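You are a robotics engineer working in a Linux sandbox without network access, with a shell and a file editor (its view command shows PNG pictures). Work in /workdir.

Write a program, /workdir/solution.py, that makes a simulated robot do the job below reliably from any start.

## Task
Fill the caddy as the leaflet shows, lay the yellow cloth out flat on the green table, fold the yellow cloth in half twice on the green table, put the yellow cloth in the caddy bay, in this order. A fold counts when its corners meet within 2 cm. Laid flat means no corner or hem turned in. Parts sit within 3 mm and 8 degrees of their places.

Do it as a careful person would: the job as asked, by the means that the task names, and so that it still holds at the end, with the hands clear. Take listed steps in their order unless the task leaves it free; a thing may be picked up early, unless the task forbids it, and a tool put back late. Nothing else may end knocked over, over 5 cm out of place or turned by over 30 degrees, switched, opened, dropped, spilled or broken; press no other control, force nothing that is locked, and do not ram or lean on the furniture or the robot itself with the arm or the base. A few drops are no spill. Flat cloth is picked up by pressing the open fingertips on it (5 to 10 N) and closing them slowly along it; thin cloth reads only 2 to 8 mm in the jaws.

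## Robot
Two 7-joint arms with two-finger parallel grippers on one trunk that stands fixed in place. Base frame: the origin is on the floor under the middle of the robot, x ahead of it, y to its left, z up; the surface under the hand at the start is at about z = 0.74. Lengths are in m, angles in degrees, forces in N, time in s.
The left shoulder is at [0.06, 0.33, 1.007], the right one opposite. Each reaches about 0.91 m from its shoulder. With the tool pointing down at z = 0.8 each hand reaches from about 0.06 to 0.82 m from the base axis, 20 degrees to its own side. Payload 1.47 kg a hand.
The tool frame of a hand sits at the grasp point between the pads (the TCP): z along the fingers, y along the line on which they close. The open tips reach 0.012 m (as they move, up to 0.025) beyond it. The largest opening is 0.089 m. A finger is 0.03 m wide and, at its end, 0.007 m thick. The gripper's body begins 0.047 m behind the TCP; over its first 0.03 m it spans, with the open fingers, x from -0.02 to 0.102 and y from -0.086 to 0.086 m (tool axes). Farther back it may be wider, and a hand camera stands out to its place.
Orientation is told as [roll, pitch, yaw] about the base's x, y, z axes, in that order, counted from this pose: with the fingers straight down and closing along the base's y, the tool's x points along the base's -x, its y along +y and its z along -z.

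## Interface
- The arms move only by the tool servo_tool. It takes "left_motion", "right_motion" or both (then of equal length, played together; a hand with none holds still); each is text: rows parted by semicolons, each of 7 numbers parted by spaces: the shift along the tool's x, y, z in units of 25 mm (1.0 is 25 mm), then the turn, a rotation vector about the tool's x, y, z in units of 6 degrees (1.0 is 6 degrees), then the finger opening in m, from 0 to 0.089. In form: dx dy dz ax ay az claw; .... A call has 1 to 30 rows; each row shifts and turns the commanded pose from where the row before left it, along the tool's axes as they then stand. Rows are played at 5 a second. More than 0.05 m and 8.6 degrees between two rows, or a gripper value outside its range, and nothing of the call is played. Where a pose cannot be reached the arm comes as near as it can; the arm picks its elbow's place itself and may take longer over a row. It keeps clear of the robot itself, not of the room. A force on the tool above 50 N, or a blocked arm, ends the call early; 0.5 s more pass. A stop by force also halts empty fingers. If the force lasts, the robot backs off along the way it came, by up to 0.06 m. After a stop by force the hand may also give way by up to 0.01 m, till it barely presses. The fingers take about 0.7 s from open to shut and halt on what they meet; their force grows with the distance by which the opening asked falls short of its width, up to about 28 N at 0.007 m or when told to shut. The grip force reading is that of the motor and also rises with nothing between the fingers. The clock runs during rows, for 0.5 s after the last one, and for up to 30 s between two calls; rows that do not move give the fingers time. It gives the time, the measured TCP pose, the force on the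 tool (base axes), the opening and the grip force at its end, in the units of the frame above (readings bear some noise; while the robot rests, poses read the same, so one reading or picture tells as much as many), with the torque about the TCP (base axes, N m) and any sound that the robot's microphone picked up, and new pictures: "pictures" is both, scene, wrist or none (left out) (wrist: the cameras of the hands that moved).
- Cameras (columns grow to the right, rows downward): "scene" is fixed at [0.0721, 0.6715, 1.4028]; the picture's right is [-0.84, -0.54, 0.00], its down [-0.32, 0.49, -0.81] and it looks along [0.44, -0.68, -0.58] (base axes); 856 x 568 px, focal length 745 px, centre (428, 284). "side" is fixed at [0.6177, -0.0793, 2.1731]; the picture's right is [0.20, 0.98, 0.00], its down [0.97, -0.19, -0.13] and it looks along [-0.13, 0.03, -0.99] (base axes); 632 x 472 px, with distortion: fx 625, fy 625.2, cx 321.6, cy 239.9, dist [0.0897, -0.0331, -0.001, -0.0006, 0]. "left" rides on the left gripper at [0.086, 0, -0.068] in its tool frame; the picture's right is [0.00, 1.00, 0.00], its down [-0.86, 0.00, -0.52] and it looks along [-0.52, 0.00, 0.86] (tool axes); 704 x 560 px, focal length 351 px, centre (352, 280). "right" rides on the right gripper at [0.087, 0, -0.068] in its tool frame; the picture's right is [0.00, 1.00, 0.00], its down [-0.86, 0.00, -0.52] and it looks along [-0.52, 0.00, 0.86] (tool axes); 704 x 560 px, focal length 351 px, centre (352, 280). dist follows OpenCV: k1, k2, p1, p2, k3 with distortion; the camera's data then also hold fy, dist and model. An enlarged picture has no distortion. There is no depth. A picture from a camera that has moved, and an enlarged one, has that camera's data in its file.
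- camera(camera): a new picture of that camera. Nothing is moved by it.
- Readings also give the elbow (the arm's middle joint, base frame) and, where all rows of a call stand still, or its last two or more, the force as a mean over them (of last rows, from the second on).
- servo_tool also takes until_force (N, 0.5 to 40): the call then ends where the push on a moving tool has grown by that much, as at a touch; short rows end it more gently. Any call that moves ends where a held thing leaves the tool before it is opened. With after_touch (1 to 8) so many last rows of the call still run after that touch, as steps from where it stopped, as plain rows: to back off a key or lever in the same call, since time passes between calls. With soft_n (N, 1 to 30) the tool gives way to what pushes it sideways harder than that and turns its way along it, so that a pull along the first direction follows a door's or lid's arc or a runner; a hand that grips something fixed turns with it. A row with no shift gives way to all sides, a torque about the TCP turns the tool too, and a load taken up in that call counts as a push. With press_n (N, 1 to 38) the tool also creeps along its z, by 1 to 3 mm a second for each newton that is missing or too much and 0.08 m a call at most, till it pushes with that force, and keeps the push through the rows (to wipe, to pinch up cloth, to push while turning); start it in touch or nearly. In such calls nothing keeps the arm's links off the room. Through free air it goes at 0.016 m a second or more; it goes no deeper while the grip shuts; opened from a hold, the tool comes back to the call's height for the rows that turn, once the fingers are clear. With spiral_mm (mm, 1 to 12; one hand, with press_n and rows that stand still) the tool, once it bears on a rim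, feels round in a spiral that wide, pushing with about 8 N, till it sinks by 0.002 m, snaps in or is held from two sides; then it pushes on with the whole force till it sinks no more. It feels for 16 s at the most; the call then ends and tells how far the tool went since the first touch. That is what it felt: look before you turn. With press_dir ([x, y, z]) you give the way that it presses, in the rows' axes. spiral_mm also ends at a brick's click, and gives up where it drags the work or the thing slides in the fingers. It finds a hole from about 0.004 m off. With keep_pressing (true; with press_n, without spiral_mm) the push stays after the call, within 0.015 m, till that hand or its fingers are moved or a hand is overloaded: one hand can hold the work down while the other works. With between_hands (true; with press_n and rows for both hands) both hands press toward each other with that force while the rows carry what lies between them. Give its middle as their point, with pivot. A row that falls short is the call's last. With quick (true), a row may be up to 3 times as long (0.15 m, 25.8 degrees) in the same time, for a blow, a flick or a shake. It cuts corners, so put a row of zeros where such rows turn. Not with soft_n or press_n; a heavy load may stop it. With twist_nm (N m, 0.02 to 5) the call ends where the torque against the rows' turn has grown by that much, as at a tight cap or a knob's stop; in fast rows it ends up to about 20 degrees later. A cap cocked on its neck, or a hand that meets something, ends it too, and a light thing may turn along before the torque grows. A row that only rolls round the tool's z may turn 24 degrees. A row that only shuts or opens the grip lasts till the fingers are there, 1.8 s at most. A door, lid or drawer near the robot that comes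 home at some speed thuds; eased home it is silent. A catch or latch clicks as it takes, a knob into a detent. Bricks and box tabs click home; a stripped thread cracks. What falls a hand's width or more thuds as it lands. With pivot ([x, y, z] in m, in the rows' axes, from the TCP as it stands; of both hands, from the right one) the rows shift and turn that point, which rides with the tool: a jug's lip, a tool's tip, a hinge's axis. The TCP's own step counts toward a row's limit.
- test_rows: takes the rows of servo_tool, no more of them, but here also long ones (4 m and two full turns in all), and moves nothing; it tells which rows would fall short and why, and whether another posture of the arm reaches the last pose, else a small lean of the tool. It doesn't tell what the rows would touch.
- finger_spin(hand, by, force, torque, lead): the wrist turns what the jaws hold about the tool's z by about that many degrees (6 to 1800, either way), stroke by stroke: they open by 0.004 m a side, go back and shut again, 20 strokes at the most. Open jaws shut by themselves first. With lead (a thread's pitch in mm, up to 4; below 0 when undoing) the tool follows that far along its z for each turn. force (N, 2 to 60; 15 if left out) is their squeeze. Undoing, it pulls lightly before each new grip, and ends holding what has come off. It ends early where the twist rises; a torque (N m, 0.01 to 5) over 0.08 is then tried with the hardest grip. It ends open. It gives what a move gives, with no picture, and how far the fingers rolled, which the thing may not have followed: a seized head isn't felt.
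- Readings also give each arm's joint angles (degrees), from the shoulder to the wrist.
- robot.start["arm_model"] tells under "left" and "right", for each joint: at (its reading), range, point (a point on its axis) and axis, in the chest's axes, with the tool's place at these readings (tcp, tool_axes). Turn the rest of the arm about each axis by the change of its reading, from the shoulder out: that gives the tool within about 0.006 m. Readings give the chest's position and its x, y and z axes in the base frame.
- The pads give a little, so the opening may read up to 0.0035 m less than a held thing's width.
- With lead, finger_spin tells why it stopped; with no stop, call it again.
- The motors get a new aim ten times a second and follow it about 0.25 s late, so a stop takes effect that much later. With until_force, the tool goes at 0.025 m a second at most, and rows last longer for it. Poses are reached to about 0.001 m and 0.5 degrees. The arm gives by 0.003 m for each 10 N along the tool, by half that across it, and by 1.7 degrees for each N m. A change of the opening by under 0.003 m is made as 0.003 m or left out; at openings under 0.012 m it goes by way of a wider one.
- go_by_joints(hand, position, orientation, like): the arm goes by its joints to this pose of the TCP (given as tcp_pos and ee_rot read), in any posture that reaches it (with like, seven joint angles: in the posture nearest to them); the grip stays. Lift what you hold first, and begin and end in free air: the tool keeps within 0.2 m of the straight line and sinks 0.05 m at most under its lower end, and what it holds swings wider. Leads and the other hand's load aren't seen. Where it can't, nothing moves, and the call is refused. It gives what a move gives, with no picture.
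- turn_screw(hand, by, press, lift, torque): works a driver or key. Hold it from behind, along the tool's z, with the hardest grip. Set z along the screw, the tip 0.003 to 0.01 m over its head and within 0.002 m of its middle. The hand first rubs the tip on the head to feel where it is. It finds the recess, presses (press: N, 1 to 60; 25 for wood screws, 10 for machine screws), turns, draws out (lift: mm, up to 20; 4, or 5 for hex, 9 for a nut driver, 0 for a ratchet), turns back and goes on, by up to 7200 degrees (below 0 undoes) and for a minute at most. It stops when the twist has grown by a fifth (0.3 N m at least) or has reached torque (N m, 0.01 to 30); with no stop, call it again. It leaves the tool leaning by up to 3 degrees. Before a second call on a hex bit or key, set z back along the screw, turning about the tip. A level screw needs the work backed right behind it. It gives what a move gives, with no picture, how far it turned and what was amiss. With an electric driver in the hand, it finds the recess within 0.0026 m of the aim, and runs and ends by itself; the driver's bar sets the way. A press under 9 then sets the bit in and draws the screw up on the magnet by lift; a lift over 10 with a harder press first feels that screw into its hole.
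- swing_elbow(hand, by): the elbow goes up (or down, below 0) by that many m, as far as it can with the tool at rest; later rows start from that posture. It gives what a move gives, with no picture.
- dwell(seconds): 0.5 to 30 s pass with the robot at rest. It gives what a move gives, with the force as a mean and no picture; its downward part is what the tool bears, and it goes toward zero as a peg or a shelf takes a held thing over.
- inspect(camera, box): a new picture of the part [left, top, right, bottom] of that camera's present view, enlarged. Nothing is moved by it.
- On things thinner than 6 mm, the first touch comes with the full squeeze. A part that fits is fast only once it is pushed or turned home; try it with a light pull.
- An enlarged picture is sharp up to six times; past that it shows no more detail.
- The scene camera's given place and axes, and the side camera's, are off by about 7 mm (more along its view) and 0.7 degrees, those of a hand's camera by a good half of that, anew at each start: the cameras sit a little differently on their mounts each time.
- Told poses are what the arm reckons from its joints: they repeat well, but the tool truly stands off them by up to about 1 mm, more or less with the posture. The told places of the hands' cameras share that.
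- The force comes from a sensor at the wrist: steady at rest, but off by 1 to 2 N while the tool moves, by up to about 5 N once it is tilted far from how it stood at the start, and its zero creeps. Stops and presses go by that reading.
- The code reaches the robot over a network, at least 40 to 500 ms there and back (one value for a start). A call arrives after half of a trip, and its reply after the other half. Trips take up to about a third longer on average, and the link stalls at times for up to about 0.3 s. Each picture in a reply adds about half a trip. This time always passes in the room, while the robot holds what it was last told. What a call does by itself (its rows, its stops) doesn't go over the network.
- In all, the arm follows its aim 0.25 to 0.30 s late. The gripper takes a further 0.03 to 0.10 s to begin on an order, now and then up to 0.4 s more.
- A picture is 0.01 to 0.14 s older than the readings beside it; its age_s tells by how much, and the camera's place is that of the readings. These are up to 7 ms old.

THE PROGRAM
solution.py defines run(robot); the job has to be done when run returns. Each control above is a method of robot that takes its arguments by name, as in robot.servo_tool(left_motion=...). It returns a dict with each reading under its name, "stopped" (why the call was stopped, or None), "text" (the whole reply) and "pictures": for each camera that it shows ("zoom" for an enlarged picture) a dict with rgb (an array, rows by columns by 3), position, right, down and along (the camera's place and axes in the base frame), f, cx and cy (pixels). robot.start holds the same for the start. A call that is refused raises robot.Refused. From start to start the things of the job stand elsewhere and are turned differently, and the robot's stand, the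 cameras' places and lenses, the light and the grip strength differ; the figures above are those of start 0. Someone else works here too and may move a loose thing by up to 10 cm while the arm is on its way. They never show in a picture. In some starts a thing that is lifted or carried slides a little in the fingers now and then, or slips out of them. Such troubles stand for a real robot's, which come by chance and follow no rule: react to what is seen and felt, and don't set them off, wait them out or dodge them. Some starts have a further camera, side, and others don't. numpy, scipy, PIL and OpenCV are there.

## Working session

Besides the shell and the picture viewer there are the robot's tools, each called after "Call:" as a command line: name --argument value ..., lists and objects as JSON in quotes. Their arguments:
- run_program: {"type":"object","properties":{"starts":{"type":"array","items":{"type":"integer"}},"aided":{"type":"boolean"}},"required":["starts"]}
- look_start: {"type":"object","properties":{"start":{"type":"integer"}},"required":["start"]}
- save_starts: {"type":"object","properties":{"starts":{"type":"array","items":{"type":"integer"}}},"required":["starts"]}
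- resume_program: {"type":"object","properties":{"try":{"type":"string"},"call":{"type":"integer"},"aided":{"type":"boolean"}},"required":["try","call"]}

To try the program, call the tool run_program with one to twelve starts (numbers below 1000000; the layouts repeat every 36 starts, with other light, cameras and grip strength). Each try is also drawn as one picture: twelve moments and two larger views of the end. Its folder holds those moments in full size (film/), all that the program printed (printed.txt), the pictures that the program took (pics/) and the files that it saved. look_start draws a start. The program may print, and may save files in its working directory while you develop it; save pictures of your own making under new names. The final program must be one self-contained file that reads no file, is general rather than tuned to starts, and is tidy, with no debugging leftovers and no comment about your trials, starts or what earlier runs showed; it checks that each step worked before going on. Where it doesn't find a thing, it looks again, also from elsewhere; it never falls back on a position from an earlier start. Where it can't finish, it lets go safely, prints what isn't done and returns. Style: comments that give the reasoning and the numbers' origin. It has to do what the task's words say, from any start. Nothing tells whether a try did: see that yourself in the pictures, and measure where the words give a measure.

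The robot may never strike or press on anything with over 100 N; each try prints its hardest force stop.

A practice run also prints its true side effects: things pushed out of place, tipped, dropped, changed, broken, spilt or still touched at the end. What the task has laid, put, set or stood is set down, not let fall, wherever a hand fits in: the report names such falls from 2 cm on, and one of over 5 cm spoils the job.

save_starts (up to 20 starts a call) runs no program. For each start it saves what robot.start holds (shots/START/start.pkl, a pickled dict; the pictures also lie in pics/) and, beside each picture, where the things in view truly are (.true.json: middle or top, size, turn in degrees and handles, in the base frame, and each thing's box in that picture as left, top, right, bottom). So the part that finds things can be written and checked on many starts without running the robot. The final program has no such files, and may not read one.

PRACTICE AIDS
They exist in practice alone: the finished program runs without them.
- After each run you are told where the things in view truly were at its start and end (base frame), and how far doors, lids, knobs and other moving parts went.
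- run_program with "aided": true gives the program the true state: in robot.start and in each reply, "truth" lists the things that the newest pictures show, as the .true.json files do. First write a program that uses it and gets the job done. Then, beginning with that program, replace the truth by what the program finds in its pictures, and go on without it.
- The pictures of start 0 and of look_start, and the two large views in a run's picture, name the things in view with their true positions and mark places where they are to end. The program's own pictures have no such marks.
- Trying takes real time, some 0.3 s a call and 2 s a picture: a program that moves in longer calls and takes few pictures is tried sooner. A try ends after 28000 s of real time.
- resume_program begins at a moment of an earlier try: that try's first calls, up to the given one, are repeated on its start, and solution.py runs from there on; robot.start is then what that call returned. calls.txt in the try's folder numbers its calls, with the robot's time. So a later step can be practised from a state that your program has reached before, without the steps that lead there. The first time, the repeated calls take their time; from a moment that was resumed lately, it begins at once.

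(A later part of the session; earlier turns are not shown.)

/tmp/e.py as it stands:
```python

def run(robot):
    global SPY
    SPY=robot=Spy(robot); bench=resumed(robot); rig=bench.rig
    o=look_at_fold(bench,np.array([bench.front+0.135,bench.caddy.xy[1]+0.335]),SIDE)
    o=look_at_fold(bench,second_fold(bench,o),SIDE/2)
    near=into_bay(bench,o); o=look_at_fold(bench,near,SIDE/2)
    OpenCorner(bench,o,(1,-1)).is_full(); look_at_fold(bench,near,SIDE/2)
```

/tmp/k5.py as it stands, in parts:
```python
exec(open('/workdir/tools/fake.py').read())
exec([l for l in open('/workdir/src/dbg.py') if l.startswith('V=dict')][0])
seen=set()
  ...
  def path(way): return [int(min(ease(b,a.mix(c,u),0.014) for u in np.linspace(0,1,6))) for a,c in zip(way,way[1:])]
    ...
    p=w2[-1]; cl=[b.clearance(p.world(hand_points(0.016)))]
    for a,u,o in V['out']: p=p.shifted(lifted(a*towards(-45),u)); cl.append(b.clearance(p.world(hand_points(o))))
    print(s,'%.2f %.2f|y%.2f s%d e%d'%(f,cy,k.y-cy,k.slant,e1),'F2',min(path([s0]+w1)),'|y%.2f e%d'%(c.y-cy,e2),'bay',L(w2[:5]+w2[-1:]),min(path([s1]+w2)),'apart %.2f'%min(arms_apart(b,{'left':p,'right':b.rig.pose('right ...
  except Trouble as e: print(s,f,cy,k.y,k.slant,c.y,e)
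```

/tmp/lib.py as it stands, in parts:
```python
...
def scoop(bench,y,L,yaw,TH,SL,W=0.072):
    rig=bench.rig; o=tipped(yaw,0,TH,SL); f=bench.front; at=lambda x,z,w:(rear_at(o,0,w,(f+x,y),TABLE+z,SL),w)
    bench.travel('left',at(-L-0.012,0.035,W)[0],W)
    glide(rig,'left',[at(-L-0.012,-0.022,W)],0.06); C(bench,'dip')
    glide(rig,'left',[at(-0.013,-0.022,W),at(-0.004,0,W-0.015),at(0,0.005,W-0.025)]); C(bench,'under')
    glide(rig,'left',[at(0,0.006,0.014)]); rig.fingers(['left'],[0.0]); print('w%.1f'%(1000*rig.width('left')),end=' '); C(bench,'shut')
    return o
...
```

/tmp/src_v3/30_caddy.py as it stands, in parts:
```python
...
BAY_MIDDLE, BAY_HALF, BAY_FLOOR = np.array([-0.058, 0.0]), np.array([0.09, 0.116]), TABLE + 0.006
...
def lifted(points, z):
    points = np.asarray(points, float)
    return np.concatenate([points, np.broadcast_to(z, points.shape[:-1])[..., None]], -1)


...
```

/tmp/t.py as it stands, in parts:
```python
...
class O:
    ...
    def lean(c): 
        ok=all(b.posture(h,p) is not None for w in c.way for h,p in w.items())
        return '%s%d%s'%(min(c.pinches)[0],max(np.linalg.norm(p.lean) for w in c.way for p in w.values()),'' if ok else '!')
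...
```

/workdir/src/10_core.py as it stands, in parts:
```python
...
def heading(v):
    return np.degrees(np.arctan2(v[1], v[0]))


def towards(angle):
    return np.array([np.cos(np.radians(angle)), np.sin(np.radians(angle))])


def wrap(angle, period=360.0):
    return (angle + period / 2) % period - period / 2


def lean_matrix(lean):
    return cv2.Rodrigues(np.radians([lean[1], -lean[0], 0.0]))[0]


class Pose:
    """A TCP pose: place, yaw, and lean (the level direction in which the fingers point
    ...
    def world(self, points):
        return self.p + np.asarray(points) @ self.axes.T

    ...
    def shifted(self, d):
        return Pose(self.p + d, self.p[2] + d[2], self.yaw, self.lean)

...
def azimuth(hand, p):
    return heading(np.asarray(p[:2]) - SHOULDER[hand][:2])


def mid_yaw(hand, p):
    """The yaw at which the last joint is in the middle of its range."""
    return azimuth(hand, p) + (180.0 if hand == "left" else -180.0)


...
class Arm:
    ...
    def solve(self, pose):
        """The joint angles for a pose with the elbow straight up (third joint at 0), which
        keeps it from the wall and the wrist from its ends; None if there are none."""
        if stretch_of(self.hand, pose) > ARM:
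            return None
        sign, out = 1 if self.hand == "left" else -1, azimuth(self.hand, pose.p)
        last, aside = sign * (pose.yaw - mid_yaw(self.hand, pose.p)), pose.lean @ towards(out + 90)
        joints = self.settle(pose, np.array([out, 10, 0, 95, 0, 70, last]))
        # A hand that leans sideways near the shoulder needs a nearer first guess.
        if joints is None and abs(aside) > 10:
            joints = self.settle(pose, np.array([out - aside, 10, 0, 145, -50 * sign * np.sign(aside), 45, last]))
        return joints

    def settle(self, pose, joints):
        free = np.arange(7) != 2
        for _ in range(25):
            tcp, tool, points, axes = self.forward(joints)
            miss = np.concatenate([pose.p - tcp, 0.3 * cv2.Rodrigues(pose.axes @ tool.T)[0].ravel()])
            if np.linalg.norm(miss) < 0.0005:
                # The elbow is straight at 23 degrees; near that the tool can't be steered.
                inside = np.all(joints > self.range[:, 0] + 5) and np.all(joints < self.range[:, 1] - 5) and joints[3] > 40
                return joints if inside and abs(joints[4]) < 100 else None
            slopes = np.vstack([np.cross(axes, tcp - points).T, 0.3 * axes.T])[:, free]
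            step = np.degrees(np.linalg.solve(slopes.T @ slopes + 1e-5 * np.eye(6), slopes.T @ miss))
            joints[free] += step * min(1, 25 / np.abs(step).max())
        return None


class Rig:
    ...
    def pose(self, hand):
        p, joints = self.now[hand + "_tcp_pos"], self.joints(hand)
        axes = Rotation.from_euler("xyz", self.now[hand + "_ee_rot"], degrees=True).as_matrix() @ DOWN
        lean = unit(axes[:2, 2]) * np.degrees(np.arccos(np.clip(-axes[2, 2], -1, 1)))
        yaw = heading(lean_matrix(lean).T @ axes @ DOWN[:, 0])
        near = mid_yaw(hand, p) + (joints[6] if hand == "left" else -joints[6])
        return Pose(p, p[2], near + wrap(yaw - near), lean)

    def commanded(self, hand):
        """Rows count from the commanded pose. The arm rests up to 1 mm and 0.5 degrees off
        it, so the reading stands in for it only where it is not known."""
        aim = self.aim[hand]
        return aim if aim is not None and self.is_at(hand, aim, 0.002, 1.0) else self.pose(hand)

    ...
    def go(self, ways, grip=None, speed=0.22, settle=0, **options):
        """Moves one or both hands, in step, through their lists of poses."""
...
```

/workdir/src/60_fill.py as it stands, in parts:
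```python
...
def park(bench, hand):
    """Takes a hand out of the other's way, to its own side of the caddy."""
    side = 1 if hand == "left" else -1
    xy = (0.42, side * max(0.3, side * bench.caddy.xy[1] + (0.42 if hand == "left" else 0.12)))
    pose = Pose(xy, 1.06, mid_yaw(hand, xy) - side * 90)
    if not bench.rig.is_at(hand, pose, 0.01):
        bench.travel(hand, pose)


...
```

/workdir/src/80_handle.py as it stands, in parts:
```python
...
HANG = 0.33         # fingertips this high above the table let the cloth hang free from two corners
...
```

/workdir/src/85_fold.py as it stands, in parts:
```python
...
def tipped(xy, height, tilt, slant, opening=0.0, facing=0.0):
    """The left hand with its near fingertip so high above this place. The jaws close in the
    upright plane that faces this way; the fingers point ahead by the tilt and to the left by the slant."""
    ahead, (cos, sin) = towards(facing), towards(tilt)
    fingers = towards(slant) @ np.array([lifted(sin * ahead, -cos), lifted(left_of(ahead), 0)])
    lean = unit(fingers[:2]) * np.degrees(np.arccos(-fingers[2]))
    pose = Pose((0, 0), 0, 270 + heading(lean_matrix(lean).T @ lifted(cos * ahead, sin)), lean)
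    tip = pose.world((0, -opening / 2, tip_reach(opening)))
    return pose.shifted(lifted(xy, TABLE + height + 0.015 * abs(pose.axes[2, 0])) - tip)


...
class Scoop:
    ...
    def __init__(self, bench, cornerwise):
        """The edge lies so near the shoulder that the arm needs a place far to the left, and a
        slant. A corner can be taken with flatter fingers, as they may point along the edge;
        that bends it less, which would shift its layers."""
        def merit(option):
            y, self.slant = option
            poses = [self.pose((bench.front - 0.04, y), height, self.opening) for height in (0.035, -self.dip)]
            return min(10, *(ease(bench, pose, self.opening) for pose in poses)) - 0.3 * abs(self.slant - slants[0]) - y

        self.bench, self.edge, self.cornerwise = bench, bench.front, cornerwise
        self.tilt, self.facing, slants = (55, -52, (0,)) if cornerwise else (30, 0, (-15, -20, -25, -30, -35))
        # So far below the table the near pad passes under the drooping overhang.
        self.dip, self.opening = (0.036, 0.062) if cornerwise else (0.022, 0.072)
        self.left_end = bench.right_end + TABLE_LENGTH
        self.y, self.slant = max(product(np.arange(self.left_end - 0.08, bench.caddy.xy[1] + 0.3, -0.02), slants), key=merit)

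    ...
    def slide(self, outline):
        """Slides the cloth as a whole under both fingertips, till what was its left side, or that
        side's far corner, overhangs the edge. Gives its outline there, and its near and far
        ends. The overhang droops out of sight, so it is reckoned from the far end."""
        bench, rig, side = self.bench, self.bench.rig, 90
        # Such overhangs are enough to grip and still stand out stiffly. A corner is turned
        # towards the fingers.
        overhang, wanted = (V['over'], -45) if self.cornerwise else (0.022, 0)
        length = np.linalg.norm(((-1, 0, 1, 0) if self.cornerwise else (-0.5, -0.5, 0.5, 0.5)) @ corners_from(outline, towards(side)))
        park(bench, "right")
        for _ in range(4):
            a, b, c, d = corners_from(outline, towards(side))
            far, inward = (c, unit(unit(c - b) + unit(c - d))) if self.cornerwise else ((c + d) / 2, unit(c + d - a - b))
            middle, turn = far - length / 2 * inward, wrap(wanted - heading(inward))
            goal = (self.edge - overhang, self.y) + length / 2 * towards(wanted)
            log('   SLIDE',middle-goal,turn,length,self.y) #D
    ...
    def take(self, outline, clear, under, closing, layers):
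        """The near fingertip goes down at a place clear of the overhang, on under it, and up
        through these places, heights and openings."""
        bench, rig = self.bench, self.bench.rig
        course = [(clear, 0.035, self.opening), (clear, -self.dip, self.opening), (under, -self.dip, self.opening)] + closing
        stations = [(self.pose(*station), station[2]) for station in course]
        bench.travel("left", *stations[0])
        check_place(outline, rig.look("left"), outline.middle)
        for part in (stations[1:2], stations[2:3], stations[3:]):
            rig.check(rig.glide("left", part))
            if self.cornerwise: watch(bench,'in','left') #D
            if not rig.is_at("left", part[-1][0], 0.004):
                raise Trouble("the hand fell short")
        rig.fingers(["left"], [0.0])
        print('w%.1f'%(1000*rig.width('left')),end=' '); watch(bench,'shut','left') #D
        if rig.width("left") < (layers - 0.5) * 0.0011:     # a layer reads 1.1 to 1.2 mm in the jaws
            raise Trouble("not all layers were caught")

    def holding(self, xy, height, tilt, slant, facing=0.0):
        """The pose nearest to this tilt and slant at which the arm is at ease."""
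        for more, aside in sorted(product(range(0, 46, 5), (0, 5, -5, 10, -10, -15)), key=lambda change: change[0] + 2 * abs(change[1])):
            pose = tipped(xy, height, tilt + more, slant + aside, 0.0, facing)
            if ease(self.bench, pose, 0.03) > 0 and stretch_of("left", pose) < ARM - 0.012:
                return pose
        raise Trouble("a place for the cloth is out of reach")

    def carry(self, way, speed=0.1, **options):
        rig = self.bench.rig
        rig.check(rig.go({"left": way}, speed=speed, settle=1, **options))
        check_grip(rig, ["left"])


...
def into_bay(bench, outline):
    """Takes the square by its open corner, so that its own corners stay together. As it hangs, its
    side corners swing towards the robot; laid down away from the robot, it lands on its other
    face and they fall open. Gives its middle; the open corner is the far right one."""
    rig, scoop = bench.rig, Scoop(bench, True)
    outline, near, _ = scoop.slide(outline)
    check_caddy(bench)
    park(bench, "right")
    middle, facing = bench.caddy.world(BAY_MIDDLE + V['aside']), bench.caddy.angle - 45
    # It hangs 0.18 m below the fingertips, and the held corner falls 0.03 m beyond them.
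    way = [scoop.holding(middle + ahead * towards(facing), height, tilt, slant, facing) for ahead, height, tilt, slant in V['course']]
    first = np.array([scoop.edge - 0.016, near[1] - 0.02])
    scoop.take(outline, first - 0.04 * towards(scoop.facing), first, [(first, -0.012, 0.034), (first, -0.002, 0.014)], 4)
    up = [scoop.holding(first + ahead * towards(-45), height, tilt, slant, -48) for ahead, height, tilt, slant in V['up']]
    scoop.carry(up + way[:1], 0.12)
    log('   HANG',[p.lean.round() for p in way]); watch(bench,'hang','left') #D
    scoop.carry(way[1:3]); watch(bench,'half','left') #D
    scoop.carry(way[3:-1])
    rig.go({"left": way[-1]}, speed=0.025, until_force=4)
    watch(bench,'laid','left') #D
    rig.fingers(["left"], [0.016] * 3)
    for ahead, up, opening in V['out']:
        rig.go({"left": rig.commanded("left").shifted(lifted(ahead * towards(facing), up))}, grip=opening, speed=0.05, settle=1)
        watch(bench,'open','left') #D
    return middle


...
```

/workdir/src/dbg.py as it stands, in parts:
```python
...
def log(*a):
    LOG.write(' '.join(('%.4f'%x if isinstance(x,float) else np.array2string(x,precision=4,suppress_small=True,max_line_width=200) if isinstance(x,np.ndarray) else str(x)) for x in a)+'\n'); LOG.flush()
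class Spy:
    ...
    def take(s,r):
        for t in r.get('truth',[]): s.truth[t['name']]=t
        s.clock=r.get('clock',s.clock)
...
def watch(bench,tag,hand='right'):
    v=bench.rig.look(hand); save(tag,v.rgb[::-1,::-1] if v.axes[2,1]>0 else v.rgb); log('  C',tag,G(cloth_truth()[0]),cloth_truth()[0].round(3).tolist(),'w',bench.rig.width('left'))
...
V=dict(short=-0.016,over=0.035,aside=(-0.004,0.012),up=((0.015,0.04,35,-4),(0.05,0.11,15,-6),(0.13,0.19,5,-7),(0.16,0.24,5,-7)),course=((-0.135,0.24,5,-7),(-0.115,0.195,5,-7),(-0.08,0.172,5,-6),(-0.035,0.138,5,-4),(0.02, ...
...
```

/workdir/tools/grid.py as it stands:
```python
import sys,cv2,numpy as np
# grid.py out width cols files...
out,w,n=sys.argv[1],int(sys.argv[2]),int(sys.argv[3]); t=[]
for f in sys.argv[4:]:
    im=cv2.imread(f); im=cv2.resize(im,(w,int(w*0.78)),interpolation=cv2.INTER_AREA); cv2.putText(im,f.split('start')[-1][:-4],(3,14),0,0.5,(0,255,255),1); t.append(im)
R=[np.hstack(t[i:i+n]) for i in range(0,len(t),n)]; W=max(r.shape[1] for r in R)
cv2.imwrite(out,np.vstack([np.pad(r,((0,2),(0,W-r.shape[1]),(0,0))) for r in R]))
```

```bash
cd /workdir; grep -v '^  #' runs/045*/log.txt | cut -c1-220 | tail -18;  python3 tools/grid.py v/a.jpg 400 4 runs/045*/d0[6-9]*.jpg runs/045*/d1[0-7]*.jpg
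```

```text
   SLIDE [0.1648 0.1727] 90.8323 0.2074 0.4670
   EDGE -0.0009 120
   SLIDE [ 0.0043 -0.0014] -0.2111 0.2074 0.4670
   CADDY [0.8228 4.3428] held [0. 0.] 0.1 0.0 17.0000
  C in 20(16) [[0.297, 0.466, 0.721], [0.293, 0.458, 0.725], [0.306, 0.468, 0.714], [0.304, 0.466, 0.716]] w 0.0616
  C in 20(17) [[0.298, 0.466, 0.721], [0.294, 0.458, 0.724], [0.308, 0.468, 0.714], [0.307, 0.466, 0.715]] w 0.0616
  C in 32(27) [[0.287, 0.466, 0.758], [0.286, 0.456, 0.762], [0.312, 0.464, 0.746], [0.308, 0.462, 0.747]] w 0.0127
  C shut 31(29) [[0.288, 0.464, 0.761], [0.285, 0.457, 0.761], [0.313, 0.463, 0.749], [0.309, 0.461, 0.75]] w 0.0076
   HANG [array([-1., -8.]), array([-1., -8.]), array([-1., -8.]), array([ 1., -6.]), array([ 2., -5.]), array([ 4., -4.]), array([ 4., -4.])]
  C hang 28(22) [[0.372, 0.107, 1.015], [0.37, 0.1, 1.011], [0.384, 0.117, 0.993], [0.381, 0.115, 0.994]] w 0.0069
  C half 29(23) [[0.411, 0.068, 0.947], [0.409, 0.061, 0.943], [0.424, 0.078, 0.925], [0.421, 0.075, 0.926]] w 0.0069
  C laid 29(25) [[0.515, -0.04, 0.794], [0.512, -0.046, 0.789], [0.529, -0.028, 0.774], [0.526, -0.031, 0.774]] w 0.0069
  C open 37(35) [[0.535, -0.053, 0.79], [0.531, -0.061, 0.785], [0.541, -0.027, 0.774], [0.535, -0.036, 0.779]] w 0.0340
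  C open 36(30) [[0.558, -0.078, 0.753], [0.553, -0.082, 0.747], [0.551, -0.052, 0.766], [0.554, -0.056, 0.764]] w 0.0340
STATE BAY 0.0216 0.0127 True [0.1508 0.1575 0.1569 0.1288] 3d [0.0356] 2d [0.0301] [[0.558, -0.078, 0.753], [0.553, -0.082, 0.747], [0.551, -0.052, 0.766], [0.554, -0.056, 0.764]]
   TOUCH 0.0600 0.0600 2.7000 7.2000 [0. 0.] [[0.559, -0.079, 0.753], [0.554, -0.082, 0.747], [0.552, -0.052, 0.766], [0.555, -0.056, 0.764]]
   TOUCH 0.0210 0.0070 2.0000 6.6000 [0. 0.] [[0.56, -0.079, 0.747], [0.555, -0.083, 0.746], [0.553, -0.052, 0.766], [0.555, -0.056, 0.764]]
STATE BAY 0.0215 0.0128 True [0.1512 0.1567 0.1574 0.1283] 3d [0.0365] 2d [0.0311] [[0.559, -0.079, 0.752], [0.555, -0.083, 0.747], [0.552, -0.052, 0.766], [0.555, -0.056, 0.764]]
```

View /workdir/v/a.jpg

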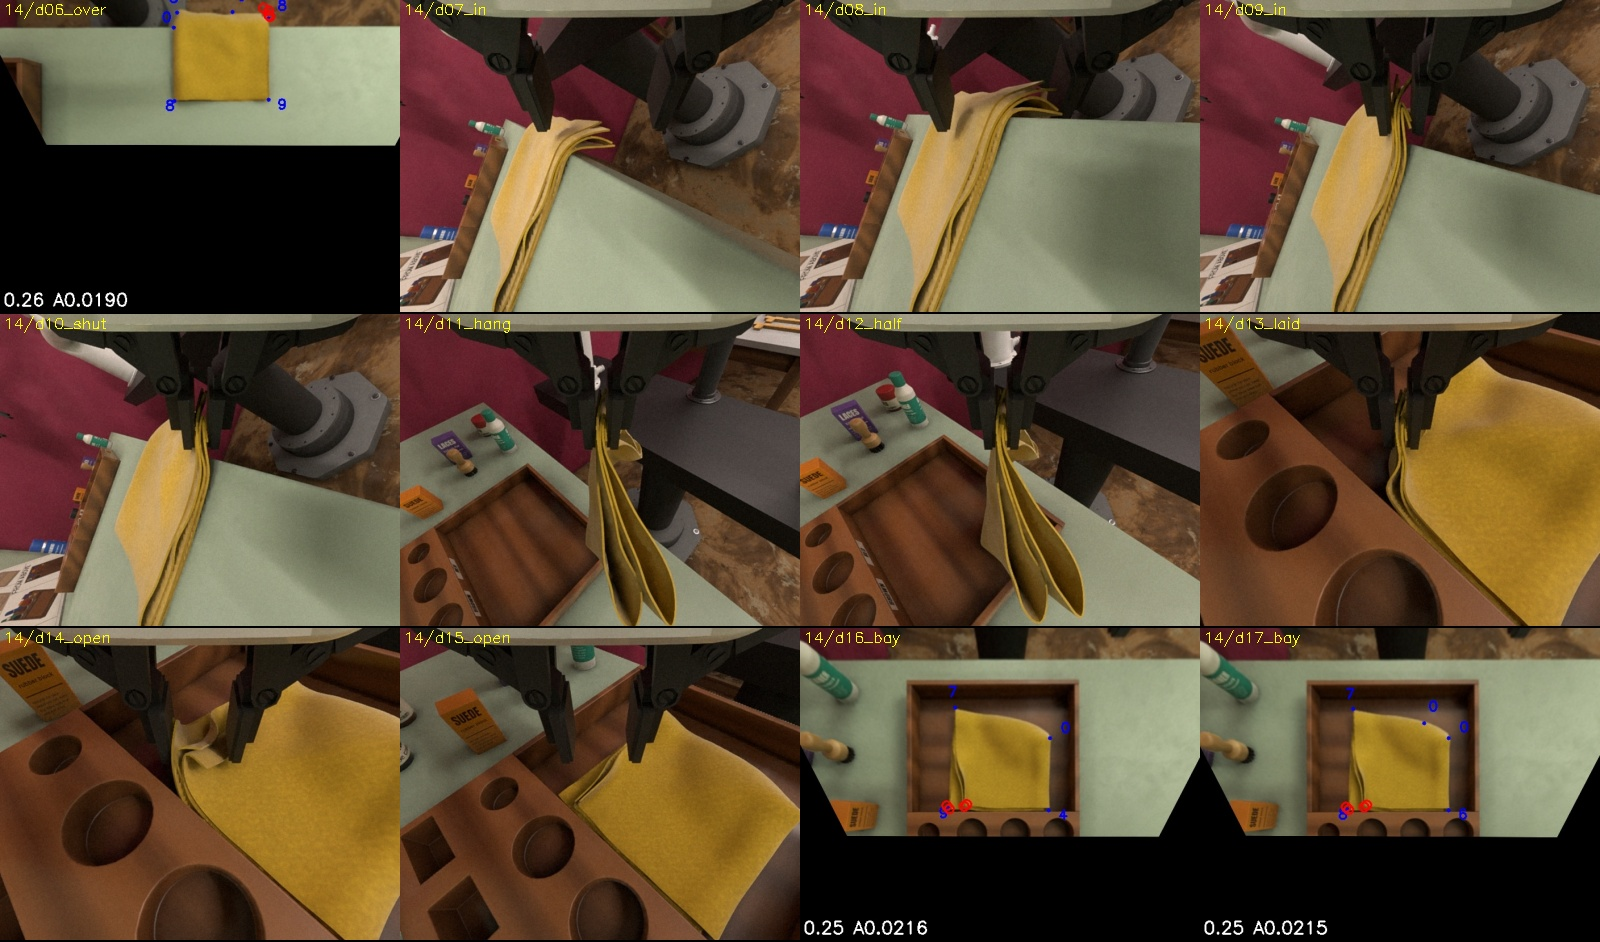

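```bash
cd /workdir; python3 - <<'EOF'
import re
s=open('src/10_core.py').read()
a=s.index('        sign, out = 1 if self.hand'); b=s.index('        free = np.arange(7) != 2')
s=s[:a]+'''        sign = 1 if self.hand == "left" else -1
        joints = np.array([-sign * azimuth(self.hand, pose.p), 10, 0, 95, 0, 70, sign * (pose.yaw - mid_yaw(self.hand, pose.p))])
'''+s[b:]
open('src/10_core.py','w').write(s)
s=open('src/85_fold.py').read()
s=s.replace("(55, -52, (0,))","(55, V['facing'], (0,))").replace("(V['over'], -45)","(V['over'], -25)")
a=s.index("    middle, facing = bench.caddy.world(BAY_MIDDLE + V['aside'])"); b=s.index("    log('   HANG'")
s=s[:a]+'''    middle, ahead, skew = bench.caddy.world(BAY_MIDDLE + V['aside']), bench.caddy.angle - 45, -25 - scoop.facing
    # It hangs 0.18 m below the fingertips, and the held corner falls 0.03 m beyond them.
    way = [scoop.holding(middle + on * towards(ahead), height, tilt, -hung * skew, ahead + (1 - hung) * skew) for on, height, tilt, hung in V['course']]
    first = np.array([scoop.edge - 0.016, near[1] - 0.02 * np.tan(np.radians(-scoop.facing)) + 0.006])
    scoop.take(outline, first - 0.04 * towards(scoop.facing), first, [(first, -0.012, 0.034), (first, -0.002, 0.014)], 4)
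    up = [scoop.holding(first + on * towards(-25), height, tilt, -hung * skew, -25 - (1 - hung) * skew) for on, height, tilt, hung in V['up']]
    scoop.carry(up + way[:1], 0.12)
'''+s[b:]
s=s.replace("""    for ahead, up, opening in V['out']:
        rig.go({"left": rig.commanded("left").shifted(lifted(ahead * towards(facing), up))}""","""    for on, up, opening in V['out']:
        rig.go({"left": rig.commanded("left").shifted(lifted(on * towards(ahead + skew), up))}""")
s=s.replace("            if self.cornerwise: watch(bench,'in','left') #D\n","")
open('src/85_fold.py','w').write(s)
d=open('src/dbg.py').read()
d=re.sub(r"\nV=dict\(.*\n","\nV=dict(short=-0.016,facing=-48,over=0.037,aside=(0.004,0),up=((0.015,0.04,35,0.3),(0.05,0.11,15,0.7),(0.13,0.2,10,1)),course=((-0.18,0.2,10,1),(-0.11,0.188,5,1),(-0.05,0.15,5,0.8),(0,0.1,5,0.5),(0.03,0.058,5,0.25),(0.048,0.032,5,0.1),(0.058,0.018,5,0)),out=((0.008,0.003,0.034),(0,0.05,0.034)))\n",d)
open('src/dbg.py','w').write(d)
k=open('/tmp/k5.py').read()
k=re.sub(r"w2=\[.*\n","sk=-25-c.facing; w2=[c.holding(first+a*towards(-25),h,th,-u*sk,-25-(1-u)*sk) for a,h,th,u in V['up']]+[c.holding(m+a*towards(-45),h,th,-u*sk,-45+(1-u)*sk) for a,h,th,u in V['course']]\n",k).replace("lifted(a*towards(-45),u)","lifted(a*towards(-45+sk),u)")
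open('/tmp/k5.py','w').write(k)
EOF
python3 /tmp/k5.py; cat /tmp/res14.py /tmp/e.py > /tmp/ee.py; tools/build.sh /tmp/ee.py; python3 tools/names.py
```

```text
0 0.27 -0.06|y0.64 s-15 e13 F2 14 |y0.56 e13 bay 35 21 24 24 23 4 4 apart 0.07 [17  5 17]
1 0.22 0.09|y0.50 s-15 e13 F2 14 |y0.42 e13 bay 35 21 24 24 23 4 2 apart 0.19 [17  5 17]
2 0.32 -0.01|y0.58 s-15 e14 F2 16 |y0.50 e14 bay 35 21 24 24 23 4 7 apart 0.12 [17  5 17]
3 0.32 0.04|y0.52 s-15 e13 F2 14 |y0.44 e12 bay 35 21 24 24 23 4 5 apart 0.16 [17  5 17]
5 0.37 -0.06|y0.60 s-15 e14 F2 16 |y0.52 e12 bay 35 21 24 24 23 4 9 apart 0.11 [17  5 17]
6 0.32 -0.06|y0.62 s-15 e13 F2 14 |y0.54 e12 bay 35 21 24 24 23 4 5 apart 0.09 [17  5 17]
8 0.32 -0.11|y0.68 s-15 e14 F2 16 |y0.60 e14 bay 35 21 24 24 23 4 7 apart 0.06 [17  5 17]
16 0.22 -0.01|y0.60 s-15 e13 F2 14 |y0.52 e13 bay 35 21 24 24 23 4 2 apart 0.11 [17  5 17]
18 0.37 -0.11|y0.64 s-15 e13 F2 15 |y0.58 e14 bay 35 21 24 24 23 4 10 apart 0.09 [17  5 17]
20 0.32 -0.16|y0.70 s-20 e13 F2 15 |y0.64 e12 bay 35 21 24 24 23 4 5 apart 0.03 [17  5 17]
21 0.27 -0.16|y0.70 s-25 e14 F2 15 |y0.66 e13 bay 35 21 24 24 23 4 4 apart 0.00 [17  5 17]
22 0.42000000000000004 -0.31 0.38999999999999996 -35 0.38999999999999996 a place for the cloth is out of reach
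25 0.37 -0.16|y0.70 s-15 e14 F2 16 |y0.62 e12 bay 35 21 24 24 23 10 9 apart 0.06 [21  7 19]
28 0.27 -0.01|y0.60 s-15 e15 F2 16 |y0.50 e11 bay 35 21 24 24 23 4 2 apart 0.11 [17  5 17]
29 0.32 -0.21|y0.70 s-30 e13 F2 14 |y0.70 e14 bay 35 21 24 24 23 10 7 apart 0.01 [21  7 19]
31 0.42 -0.06|y0.60 s-15 e13 F2 18 |y0.50 e5 bay 35 21 24 24 23 4 10 apart 0.14 [17  5 17]
32 0.42 -0.01|y0.54 s-15 e12 F2 16 |y0.46 e6 bay 35 21 24 24 23 4 12 apart 0.17 [17  5 17]
34 0.37 -0.01|y0.54 s-15 e13 F2 15 |y0.48 e14 bay 35 21 24 24 23 4 10 apart 0.14 [17  5 17]
undefined ['ROUNDS']
```

Call:
resume_program --try "035_start14" --call 143 --aided true

```text
start 14: the program ran to its end; ended at 354 s after 86 calls; force stops 0; side effects: none; picture: runs/046_start14/film.png
truly, at the start (base frame, m): black cream jar middle [0.661, -0.271, 0.765], turned -38.0 degrees; brown cream jar middle [0.631, -0.355, 0.765], turned -106.0 degrees; red cream jar middle [0.378, -0.352, 0.765], turned 23.0 degrees; round dauber middle [0.471, -0.246, 0.775], turned -168.0 degrees; small cleaner bottle middle [0.373, -0.243, 0.796], turned -170.0 degrees; proofing spray can middle [0.726, -0.138, 0.801], turned -99.0 degrees; suede rubber pack middle [0.566, -0.211, 0.77], turned 170.0 degrees; lace pack middle [0.468, -0.309, 0.776], turned -11.0 degrees; yellow cloth middle [0.538, 0.337, 0.759], its own corners [[0.616, 0.367, 0.744], [0.564, 0.304, 0.741], [0.577, 0.262, 0.744], [0.477, 0.453, 0.741]], 21% lying open; green table top [0.67, 0.13, 0.74], turned -90.0 degrees; caddy bay top [0.472, -0.01, 0.746], turned -90.0 degrees; wooden caddy middle [0.53, -0.01, 0.758], turned -90.0 degrees
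truly, at the end (base frame, m): black cream jar middle [0.661, -0.271, 0.765], turned -38.0 degrees; brown cream jar middle [0.631, -0.355, 0.765], turned -106.0 degrees; red cream jar middle [0.378, -0.352, 0.765], turned 23.0 degrees; round dauber middle [0.471, -0.246, 0.775], turned -168.0 degrees; small cleaner bottle middle [0.373, -0.243, 0.796], turned -170.0 degrees; proofing spray can middle [0.726, -0.138, 0.801], turned -99.0 degrees; suede rubber pack middle [0.566, -0.211, 0.77], turned 170.0 degrees; lace pack middle [0.468, -0.309, 0.776], turned -11.0 degrees; yellow cloth middle [0.488, -0.002, 0.752], its own corners [[0.561, -0.074, 0.753], [0.557, -0.079, 0.747], [0.521, -0.066, 0.768], [0.55, -0.051, 0.769]], 25% lying open; green table top [0.67, 0.13, 0.74], turned -90.0 degrees; caddy bay top [0.472, -0.01, 0.746], turned -90.0 degrees; wooden caddy middle [0.53, -0.01, 0.758], turned -90.0 degrees; leaflet middle [0.87, -0.028, 0.873], turned -90.0 degrees
F1 4/6 (4) w2.4 F2 12 (11) w4.8 BAY 57 (42) t3.2 BAY 44 (38)
```

```bash
cd /workdir; grep -v '^  #' runs/046*/log.txt | cut -c1-220 | tail -15;  python3 tools/grid.py v/a.jpg 400 4 runs/046*/d0[6-9]*.jpg runs/046*/d1[0-7]*.jpg runs/046*/film/0[789]*.png
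```

```text
   SLIDE [0.1488 0.1263] 112.0988 0.2097 0.4870
   EDGE -0.0009 128
   SLIDE [ 0.0027 -0.0012] 0.4063 0.2097 0.4870
   CADDY [0.7015 4.2792] held [0. 0.] 0.1 0.0 17.0000
  C shut 10(10) [[0.29, 0.485, 0.763], [0.289, 0.475, 0.76], [0.292, 0.483, 0.758], [0.29, 0.48, 0.759]] w 0.0048
   HANG [array([-10., -23.]), array([-13., -20.]), array([ -8., -17.]), array([ -2., -12.]), array([ 2., -7.]), array([ 4., -4.]), array([ 5., -2.])]
  C hang 11(10) [[0.355, 0.132, 0.973], [0.349, 0.124, 0.969], [0.353, 0.132, 0.969], [0.351, 0.129, 0.971]] w 0.0043
  C half 10(9) [[0.446, 0.038, 0.922], [0.441, 0.03, 0.918], [0.444, 0.038, 0.919], [0.443, 0.035, 0.921]] w 0.0043
  C laid 11(8) [[0.516, -0.045, 0.788], [0.515, -0.053, 0.781], [0.515, -0.045, 0.784], [0.514, -0.05, 0.785]] w 0.0043
  C open 19(19) [[0.533, -0.064, 0.785], [0.534, -0.068, 0.78], [0.518, -0.058, 0.782], [0.533, -0.06, 0.778]] w 0.0344
  C open 57(42) [[0.56, -0.076, 0.753], [0.557, -0.081, 0.748], [0.524, -0.055, 0.786], [0.535, -0.061, 0.778]] w 0.0344
STATE BAY 0.0205 0.0109 True [0.1537 0.1488 0.1401 0.1304] 3d [0.0566] 2d [0.042] [[0.56, -0.076, 0.753], [0.557, -0.081, 0.748], [0.524, -0.055, 0.786], [0.535, -0.061, 0.778]]
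   TOUCH 0.0600 0.0600 5.0000 6.9000 [-0.  0.] [[0.56, -0.073, 0.755], [0.557, -0.078, 0.747], [0.517, -0.058, 0.768], [0.542, -0.049, 0.77]]
   TOUCH 0.0227 0.0070 1.8000 7.1000 [0. 0.] [[0.561, -0.075, 0.747], [0.558, -0.079, 0.747], [0.521, -0.067, 0.767], [0.55, -0.053, 0.769]]
STATE BAY 0.0206 0.0130 True [0.1554 0.1484 0.1377 0.1319] 3d [0.0437] 2d [0.0383] [[0.561, -0.074, 0.753], [0.557, -0.079, 0.747], [0.521, -0.066, 0.768], [0.55, -0.051, 0.769]]
```

View /workdir/v/a.jpg

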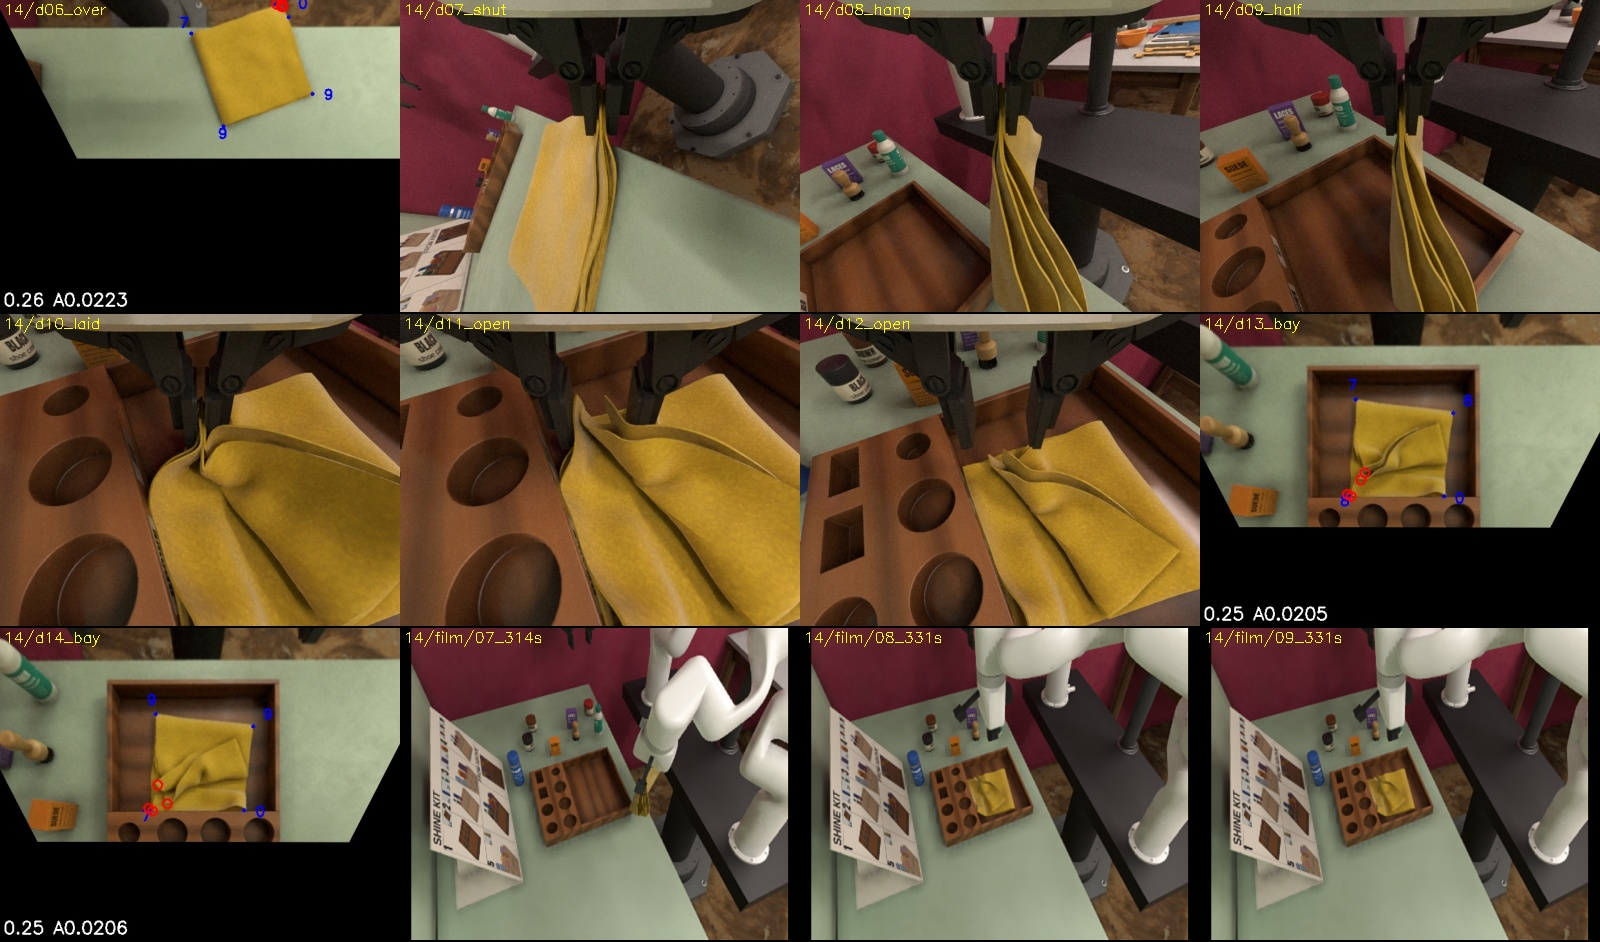

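```bash
cd /workdir; python3 - <<'EOF'
import re
s=open('src/85_fold.py').read()
s=s.replace("height, tilt, -hung * skew, ahead + (1 - hung) * skew) for on, height, tilt, hung in V['course']]","height, tilt, -hung * skew, ahead - 180 - (1 - hung) * skew) for on, height, tilt, hung in V['course']]")
s=s.replace("lifted(on * towards(ahead + skew), up)","lifted(on * towards(ahead - skew), up)")
s=s.replace("""    pose = Pose((0, 0), 0, 270 + heading(lean_matrix(lean).T @ lifted(cos * ahead, sin)), lean)""","""    pose = Pose((0, 0), 0, 270 + facing + wrap(heading(lean_matrix(lean).T @ lifted(cos * ahead, sin)) - facing), lean)""")
s=s.replace("product(range(0, 46, 5), (0, 5, -5, 10, -10, -15)), key=lambda change: change[0] + 2 * abs(change[1]))","product(range(-50, 46, 5), (0, 5, -5, 10, -10, -15)), key=lambda change: abs(change[0]) + 2 * abs(change[1]))")
s=s.replace("""    scoop.carry(up + way[:1], 0.12)
""","""    turning = [scoop.holding(first + 0.13 * towards(-25) + t * (middle + V['course'][0][0] * towards(ahead) - first - 0.13 * towards(-25)), 0.215, 0, -skew, -25 + t * (ahead - 155)) for t in (0.25, 0.5, 0.75)]
    scoop.carry(up + turning + way[:1], 0.12)
""")
s=s.replace("    scoop.carry(way[1:3]); watch(bench,'half','left') #D\n    scoop.carry(way[3:-1])","    scoop.carry(way[1:3]); watch(bench,'half','left') #D\n    scoop.carry(way[3:4]); watch(bench,'half','left') #D\n    scoop.carry(way[4:-1])")
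open('src/85_fold.py','w').write(s)
d=open('src/dbg.py').read()
d=re.sub(r"\nV=dict\(.*\n","\nV=dict(short=-0.016,facing=-48,over=0.037,aside=(-0.003,0.005),up=((0.015,0.04,35,0.3),(0.05,0.11,15,0.7),(0.13,0.2,5,1)),course=((-0.18,0.2,0,1),(-0.11,0.188,0,1),(-0.05,0.15,5,0.8),(0,0.1,10,0.5),(0.03,0.058,15,0.25),(0.048,0.032,15,0.1),(0.058,0.018,15,0)),out=((0.008,0.003,0.034),(0,0.05,0.034)))\n",d)
open('src/dbg.py','w').write(d)
k=open('/tmp/k5.py').read()
k=k.replace("+[c.holding(m+a*towards(-45),h,th,-u*sk,-45+(1-u)*sk) for","+[c.holding(first+0.13*towards(-25)+t*(m-0.18*towards(-45)-first-0.13*towards(-25)),0.215,0,-sk,-25-200*t) for t in(0.25,0.5,0.75)]+[c.holding(m+a*towards(-45),h,th,-u*sk,-225-(1-u)*sk) for").replace("towards(-45+sk)","towards(-45-sk)").replace("L(w2[:5]+w2[-1:])","L(w2[2:7]),np.round(w2[-1].lean@towards(135-sk))").replace("min(path([s1]+w2))","path([s1]+w2)")
open('/tmp/k5.py','w').write(k)
EOF
python3 /tmp/k5.py; cat /tmp/res14.py /tmp/e.py > /tmp/ee.py; tools/build.sh /tmp/ee.py; python3 tools/names.py
```

```text
0 0.27 -0.06|y0.64 s-15 e13 F2 14 |y0.56 e13 bay 23 22 22 22 22 15.0 [4, 4, 12, 34, 35, 34, 29, 29, 40, 49, 49, 54, 54] apart 0.00 [24 21 28]
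1 0.22 0.09|y0.50 s-15 e13 F2 14 |y0.42 e13 bay 23 22 22 22 22 15.0 [3, 2, 8, 28, 24, 16, 5, 5, 12, 21, 30, 37, 37] apart 0.13 [24 21 28]
2 0.32 -0.01|y0.58 s-15 e14 F2 16 |y0.50 e14 bay 23 22 22 22 22 15.0 [7, 7, 17, 42, 44, 36, 25, 25, 36, 46, 47, 52, 53] apart 0.05 [24 21 28]
3 0.32 0.04|y0.52 s-15 e13 F2 14 |y0.44 e12 bay 23 22 22 22 22 15.0 [5, 5, 16, 41, 43, 32, 18, 18, 29, 41, 43, 48, 48] apart 0.10 [24 21 28]
5 0.37 -0.06|y0.60 s-15 e14 F2 16 |y0.52 e12 bay 23 22 22 22 22 10.0 [9, 9, 21, 48, 56, 50, 38, 38, 49, 51, 55, 64, 59] apart 0.02 [26 22 31]
6 0.32 -0.06|y0.62 s-15 e13 F2 14 |y0.54 e12 bay 23 22 22 22 22 15.0 [5, 5, 16, 41, 45, 41, 33, 33, 45, 50, 51, 58, 59] apart 0.01 [24 21 28]
8 0.32 -0.11|y0.68 s-15 e14 F2 16 |y0.60 e14 bay 23 22 22 22 22 10.0 [7, 7, 17, 42, 46, 45, 41, 41, 53, 54, 57, 66, 60] apart -0.03 [26 22 31]
16 0.22 -0.01|y0.60 s-15 e13 F2 14 |y0.52 e13 bay 23 22 22 22 22 15.0 [3, 2, 8, 28, 26, 24, 18, 18, 27, 37, 44, 45, 45] apart 0.04 [24 21 28]
18 0.37 -0.11|y0.64 s-15 e13 F2 15 |y0.58 e14 bay 23 22 22 22 22 5.0 [10, 10, 22, 49, 57, 54, 46, 46, 53, 55, 61, 55, 55] apart -0.02 [29 23 35]
20 0.32 -0.16|y0.70 s-20 e13 F2 15 |y0.64 e12 bay 23 22 22 22 22 0.0 [5, 5, 16, 41, 47, 50, 51, 51, 57, 59, 64, 56, 47] apart -0.06 [30 23 40]
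21 0.27 -0.16|y0.70 s-25 e14 F2 15 |y0.66 e13 bay 23 22 22 22 22 10.0 [4, 4, 12, 34, 37, 40, 45, 47, 57, 58, 60, 60, 60] apart -0.06 [26 22 31]
22 0.42000000000000004 -0.31 0.38999999999999996 -35 0.38999999999999996 a place for the cloth is out of reach
25 0.37 -0.16|y0.70 s-15 e14 F2 16 |y0.62 e12 bay 23 22 22 22 22 -5.0 [9, 9, 21, 48, 58, 60, 55, 55, 57, 59, 50, 42, 42] apart -0.07 [30 24 43]
28 0.27 -0.01|y0.60 s-15 e15 F2 16 |y0.50 e11 bay 23 22 22 22 22 15.0 [2, 2, 10, 33, 35, 30, 21, 21, 31, 42, 45, 48, 48] apart 0.05 [24 21 28]
29 0.32 -0.21|y0.70 s-30 e13 F2 14 |y0.70 e14 bay 23 22 22 22 22 -5.0 [7, 7, 17, 41, 47, 52, 59, 59, 62, 64, 53, 43, 43] apart -0.07 [30 24 43]
31 0.42 -0.06|y0.60 s-15 e13 F2 18 |y0.50 e5 bay 23 22 22 22 22 0.0 [10, 14, 28, 58, 69, 59, 44, 44, 49, 52, 59, 55, 48] apart 0.04 [30 23 40]
32 0.42 -0.01|y0.54 s-15 e12 F2 16 |y0.46 e6 bay 23 22 22 22 22 10.0 [12, 15, 29, 58, 67, 54, 37, 37, 45, 48, 53, 57, 57] apart 0.09 [26 22 31]
34 0.37 -0.01|y0.54 s-15 e13 F2 15 |y0.48 e14 bay 23 22 22 22 22 15.0 [10, 10, 22, 49, 55, 44, 30, 30, 43, 47, 49, 57, 58] apart 0.07 [24 21 28]
undefined ['ROUNDS']
```

```bash
cd /workdir; sed -i 's/(0.42 if hand == "left" else 0.12)/(0.42 if hand == "left" else 0.36)/' src/60_fill.py; python3 /tmp/k5.py | sed 's/bay.*apart/apart/'; tools/build.sh /tmp/ee.py
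```

```text
0 0.27 -0.06|y0.64 s-15 e13 F2 14 |y0.56 e13 apart 0.11 [24 21 28]
1 0.22 0.09|y0.50 s-15 e13 F2 14 |y0.42 e13 apart 0.13 [24 21 28]
2 0.32 -0.01|y0.58 s-15 e14 F2 16 |y0.50 e14 apart 0.11 [24 21 28]
3 0.32 0.04|y0.52 s-15 e13 F2 14 |y0.44 e12 apart 0.12 [24 21 28]
5 0.37 -0.06|y0.60 s-15 e14 F2 16 |y0.52 e12 apart 0.13 [26 22 31]
6 0.32 -0.06|y0.62 s-15 e13 F2 14 |y0.54 e12 apart 0.11 [24 21 28]
8 0.32 -0.11|y0.68 s-15 e14 F2 16 |y0.60 e14 apart 0.11 [26 22 31]
16 0.22 -0.01|y0.60 s-15 e13 F2 14 |y0.52 e13 apart 0.11 [24 21 28]
18 0.37 -0.11|y0.64 s-15 e13 F2 15 |y0.58 e14 apart 0.13 [29 23 35]
20 0.32 -0.16|y0.70 s-20 e13 F2 15 |y0.64 e12 apart 0.13 [30 23 40]
21 0.27 -0.16|y0.70 s-25 e14 F2 15 |y0.66 e13 apart 0.11 [26 22 31]
22 0.42000000000000004 -0.31 0.38999999999999996 -35 0.38999999999999996 a place for the cloth is out of reach
25 0.37 -0.16|y0.70 s-15 e14 F2 16 |y0.62 e12 apart 0.14 [30 24 43]
28 0.27 -0.01|y0.60 s-15 e15 F2 16 |y0.50 e11 apart 0.10 [24 21 28]
29 0.32 -0.21|y0.70 s-30 e13 F2 14 |y0.70 e14 apart 0.13 [30 24 43]
31 0.42 -0.06|y0.60 s-15 e13 F2 18 |y0.50 e5 apart 0.14 [30 23 40]
32 0.42 -0.01|y0.54 s-15 e12 F2 16 |y0.46 e6 apart 0.15 [26 22 31]
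34 0.37 -0.01|y0.54 s-15 e13 F2 15 |y0.48 e14 apart 0.13 [24 21 28]
```

Call:
resume_program --try "035_start14" --call 143 --aided true

```text
start 14: the program ran to its end; ended at 360 s after 90 calls; force stops 0; side effects: none; picture: runs/047_start14/film.png
truly, at the start (base frame, m): black cream jar middle [0.661, -0.271, 0.765], turned -38.0 degrees; brown cream jar middle [0.631, -0.355, 0.765], turned -106.0 degrees; red cream jar middle [0.378, -0.352, 0.765], turned 23.0 degrees; round dauber middle [0.471, -0.246, 0.775], turned -168.0 degrees; small cleaner bottle middle [0.373, -0.243, 0.796], turned -170.0 degrees; proofing spray can middle [0.726, -0.138, 0.801], turned -99.0 degrees; suede rubber pack middle [0.566, -0.211, 0.77], turned 170.0 degrees; lace pack middle [0.468, -0.309, 0.776], turned -11.0 degrees; yellow cloth middle [0.538, 0.337, 0.759], its own corners [[0.616, 0.367, 0.744], [0.564, 0.304, 0.741], [0.577, 0.262, 0.744], [0.477, 0.453, 0.741]], 21% lying open; green table top [0.67, 0.13, 0.74], turned -90.0 degrees; caddy bay top [0.472, -0.01, 0.746], turned -90.0 degrees; wooden caddy middle [0.53, -0.01, 0.758], turned -90.0 degrees
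truly, at the end (base frame, m): black cream jar middle [0.661, -0.271, 0.765], turned -38.0 degrees; brown cream jar middle [0.631, -0.355, 0.765], turned -106.0 degrees; red cream jar middle [0.378, -0.352, 0.765], turned 23.0 degrees; round dauber middle [0.471, -0.246, 0.775], turned -168.0 degrees; small cleaner bottle middle [0.373, -0.243, 0.796], turned -170.0 degrees; proofing spray can middle [0.726, -0.138, 0.801], turned -99.0 degrees; suede rubber pack middle [0.566, -0.211, 0.77], turned 170.0 degrees; lace pack middle [0.468, -0.309, 0.776], turned -11.0 degrees; yellow cloth middle [0.463, -0.007, 0.75], its own corners [[0.531, -0.077, 0.75], [0.534, -0.063, 0.755], [0.53, -0.082, 0.747], [0.532, -0.079, 0.748]], 26% lying open; green table top [0.67, 0.13, 0.74], turned -90.0 degrees; caddy bay top [0.472, -0.01, 0.746], turned -90.0 degrees; wooden caddy middle [0.53, -0.01, 0.758], turned -90.0 degrees; leaflet middle [0.87, -0.028, 0.873], turned -90.0 degrees
F1 4/6 (4) w2.4 F2 13 (11) w4.8 BAY 22 (21) t-1.8 BAY 21 (19)
```

```bash
cd /workdir; grep -v '^  #' runs/047*/log.txt | cut -c1-220 | tail -15;  python3 tools/grid.py v/a.jpg 400 4 runs/047*/d0[6-9]*.jpg runs/047*/d1[0-7]*.jpg runs/047*/film/0[78]*.png
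```

```text
   EDGE -0.0009 121
   SLIDE [ 0.0037 -0.0022] 0.9438 0.2065 0.4870
   CADDY [1.5643 4.1358] held [0. 0.] 0.1 0.0 17.0000
  C shut 10(10) [[0.288, 0.483, 0.763], [0.287, 0.476, 0.761], [0.291, 0.485, 0.76], [0.289, 0.482, 0.76]] w 0.0048
   HANG [array([16., 16.]), array([16., 16.]), array([11., 16.]), array([ 4., 15.]), array([-2., 16.]), array([-4., 15.]), array([-6., 14.])]
  C hang 17(17) [[0.335, 0.119, 0.975], [0.343, 0.128, 0.971], [0.334, 0.114, 0.972], [0.336, 0.118, 0.974]] w 0.0043
  C half 16(16) [[0.43, 0.027, 0.924], [0.438, 0.036, 0.92], [0.428, 0.023, 0.921], [0.43, 0.027, 0.922]] w 0.0043
  C half 17(17) [[0.469, -0.008, 0.872], [0.477, 0.0, 0.867], [0.465, -0.012, 0.87], [0.469, -0.009, 0.871]] w 0.0043
  C laid 17(16) [[0.515, -0.049, 0.788], [0.523, -0.042, 0.781], [0.511, -0.052, 0.787], [0.515, -0.05, 0.787]] w 0.0043
  C open 18(17) [[0.524, -0.066, 0.778], [0.531, -0.057, 0.77], [0.519, -0.069, 0.775], [0.524, -0.067, 0.776]] w 0.0344
  C open 22(21) [[0.531, -0.077, 0.751], [0.534, -0.062, 0.756], [0.529, -0.082, 0.747], [0.531, -0.079, 0.748]] w 0.0344
STATE BAY 0.0222 0.0040 True [0.1466 0.1498 0.1495 0.1498] 3d [0.0225] 2d [0.0206] [[0.531, -0.077, 0.751], [0.534, -0.062, 0.756], [0.529, -0.082, 0.747], [0.531, -0.079, 0.748]]
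   TOUCH 0.0600 0.0600 2.7000 6.7000 [0. 0.] [[0.531, -0.077, 0.751], [0.534, -0.063, 0.755], [0.53, -0.082, 0.747], [0.532, -0.079, 0.748]]
   TOUCH -0.0010 0.0070 2.4613 6.1000 [ 8.9989 -0.1421] [[0.531, -0.077, 0.748], [0.535, -0.063, 0.752], [0.53, -0.083, 0.746], [0.532, -0.079, 0.747]]
STATE BAY 0.0223 0.0038 True [0.1467 0.1502 0.1498 0.1501] 3d [0.021] 2d [0.0194] [[0.531, -0.077, 0.75], [0.534, -0.063, 0.755], [0.53, -0.082, 0.747], [0.532, -0.079, 0.748]]
```

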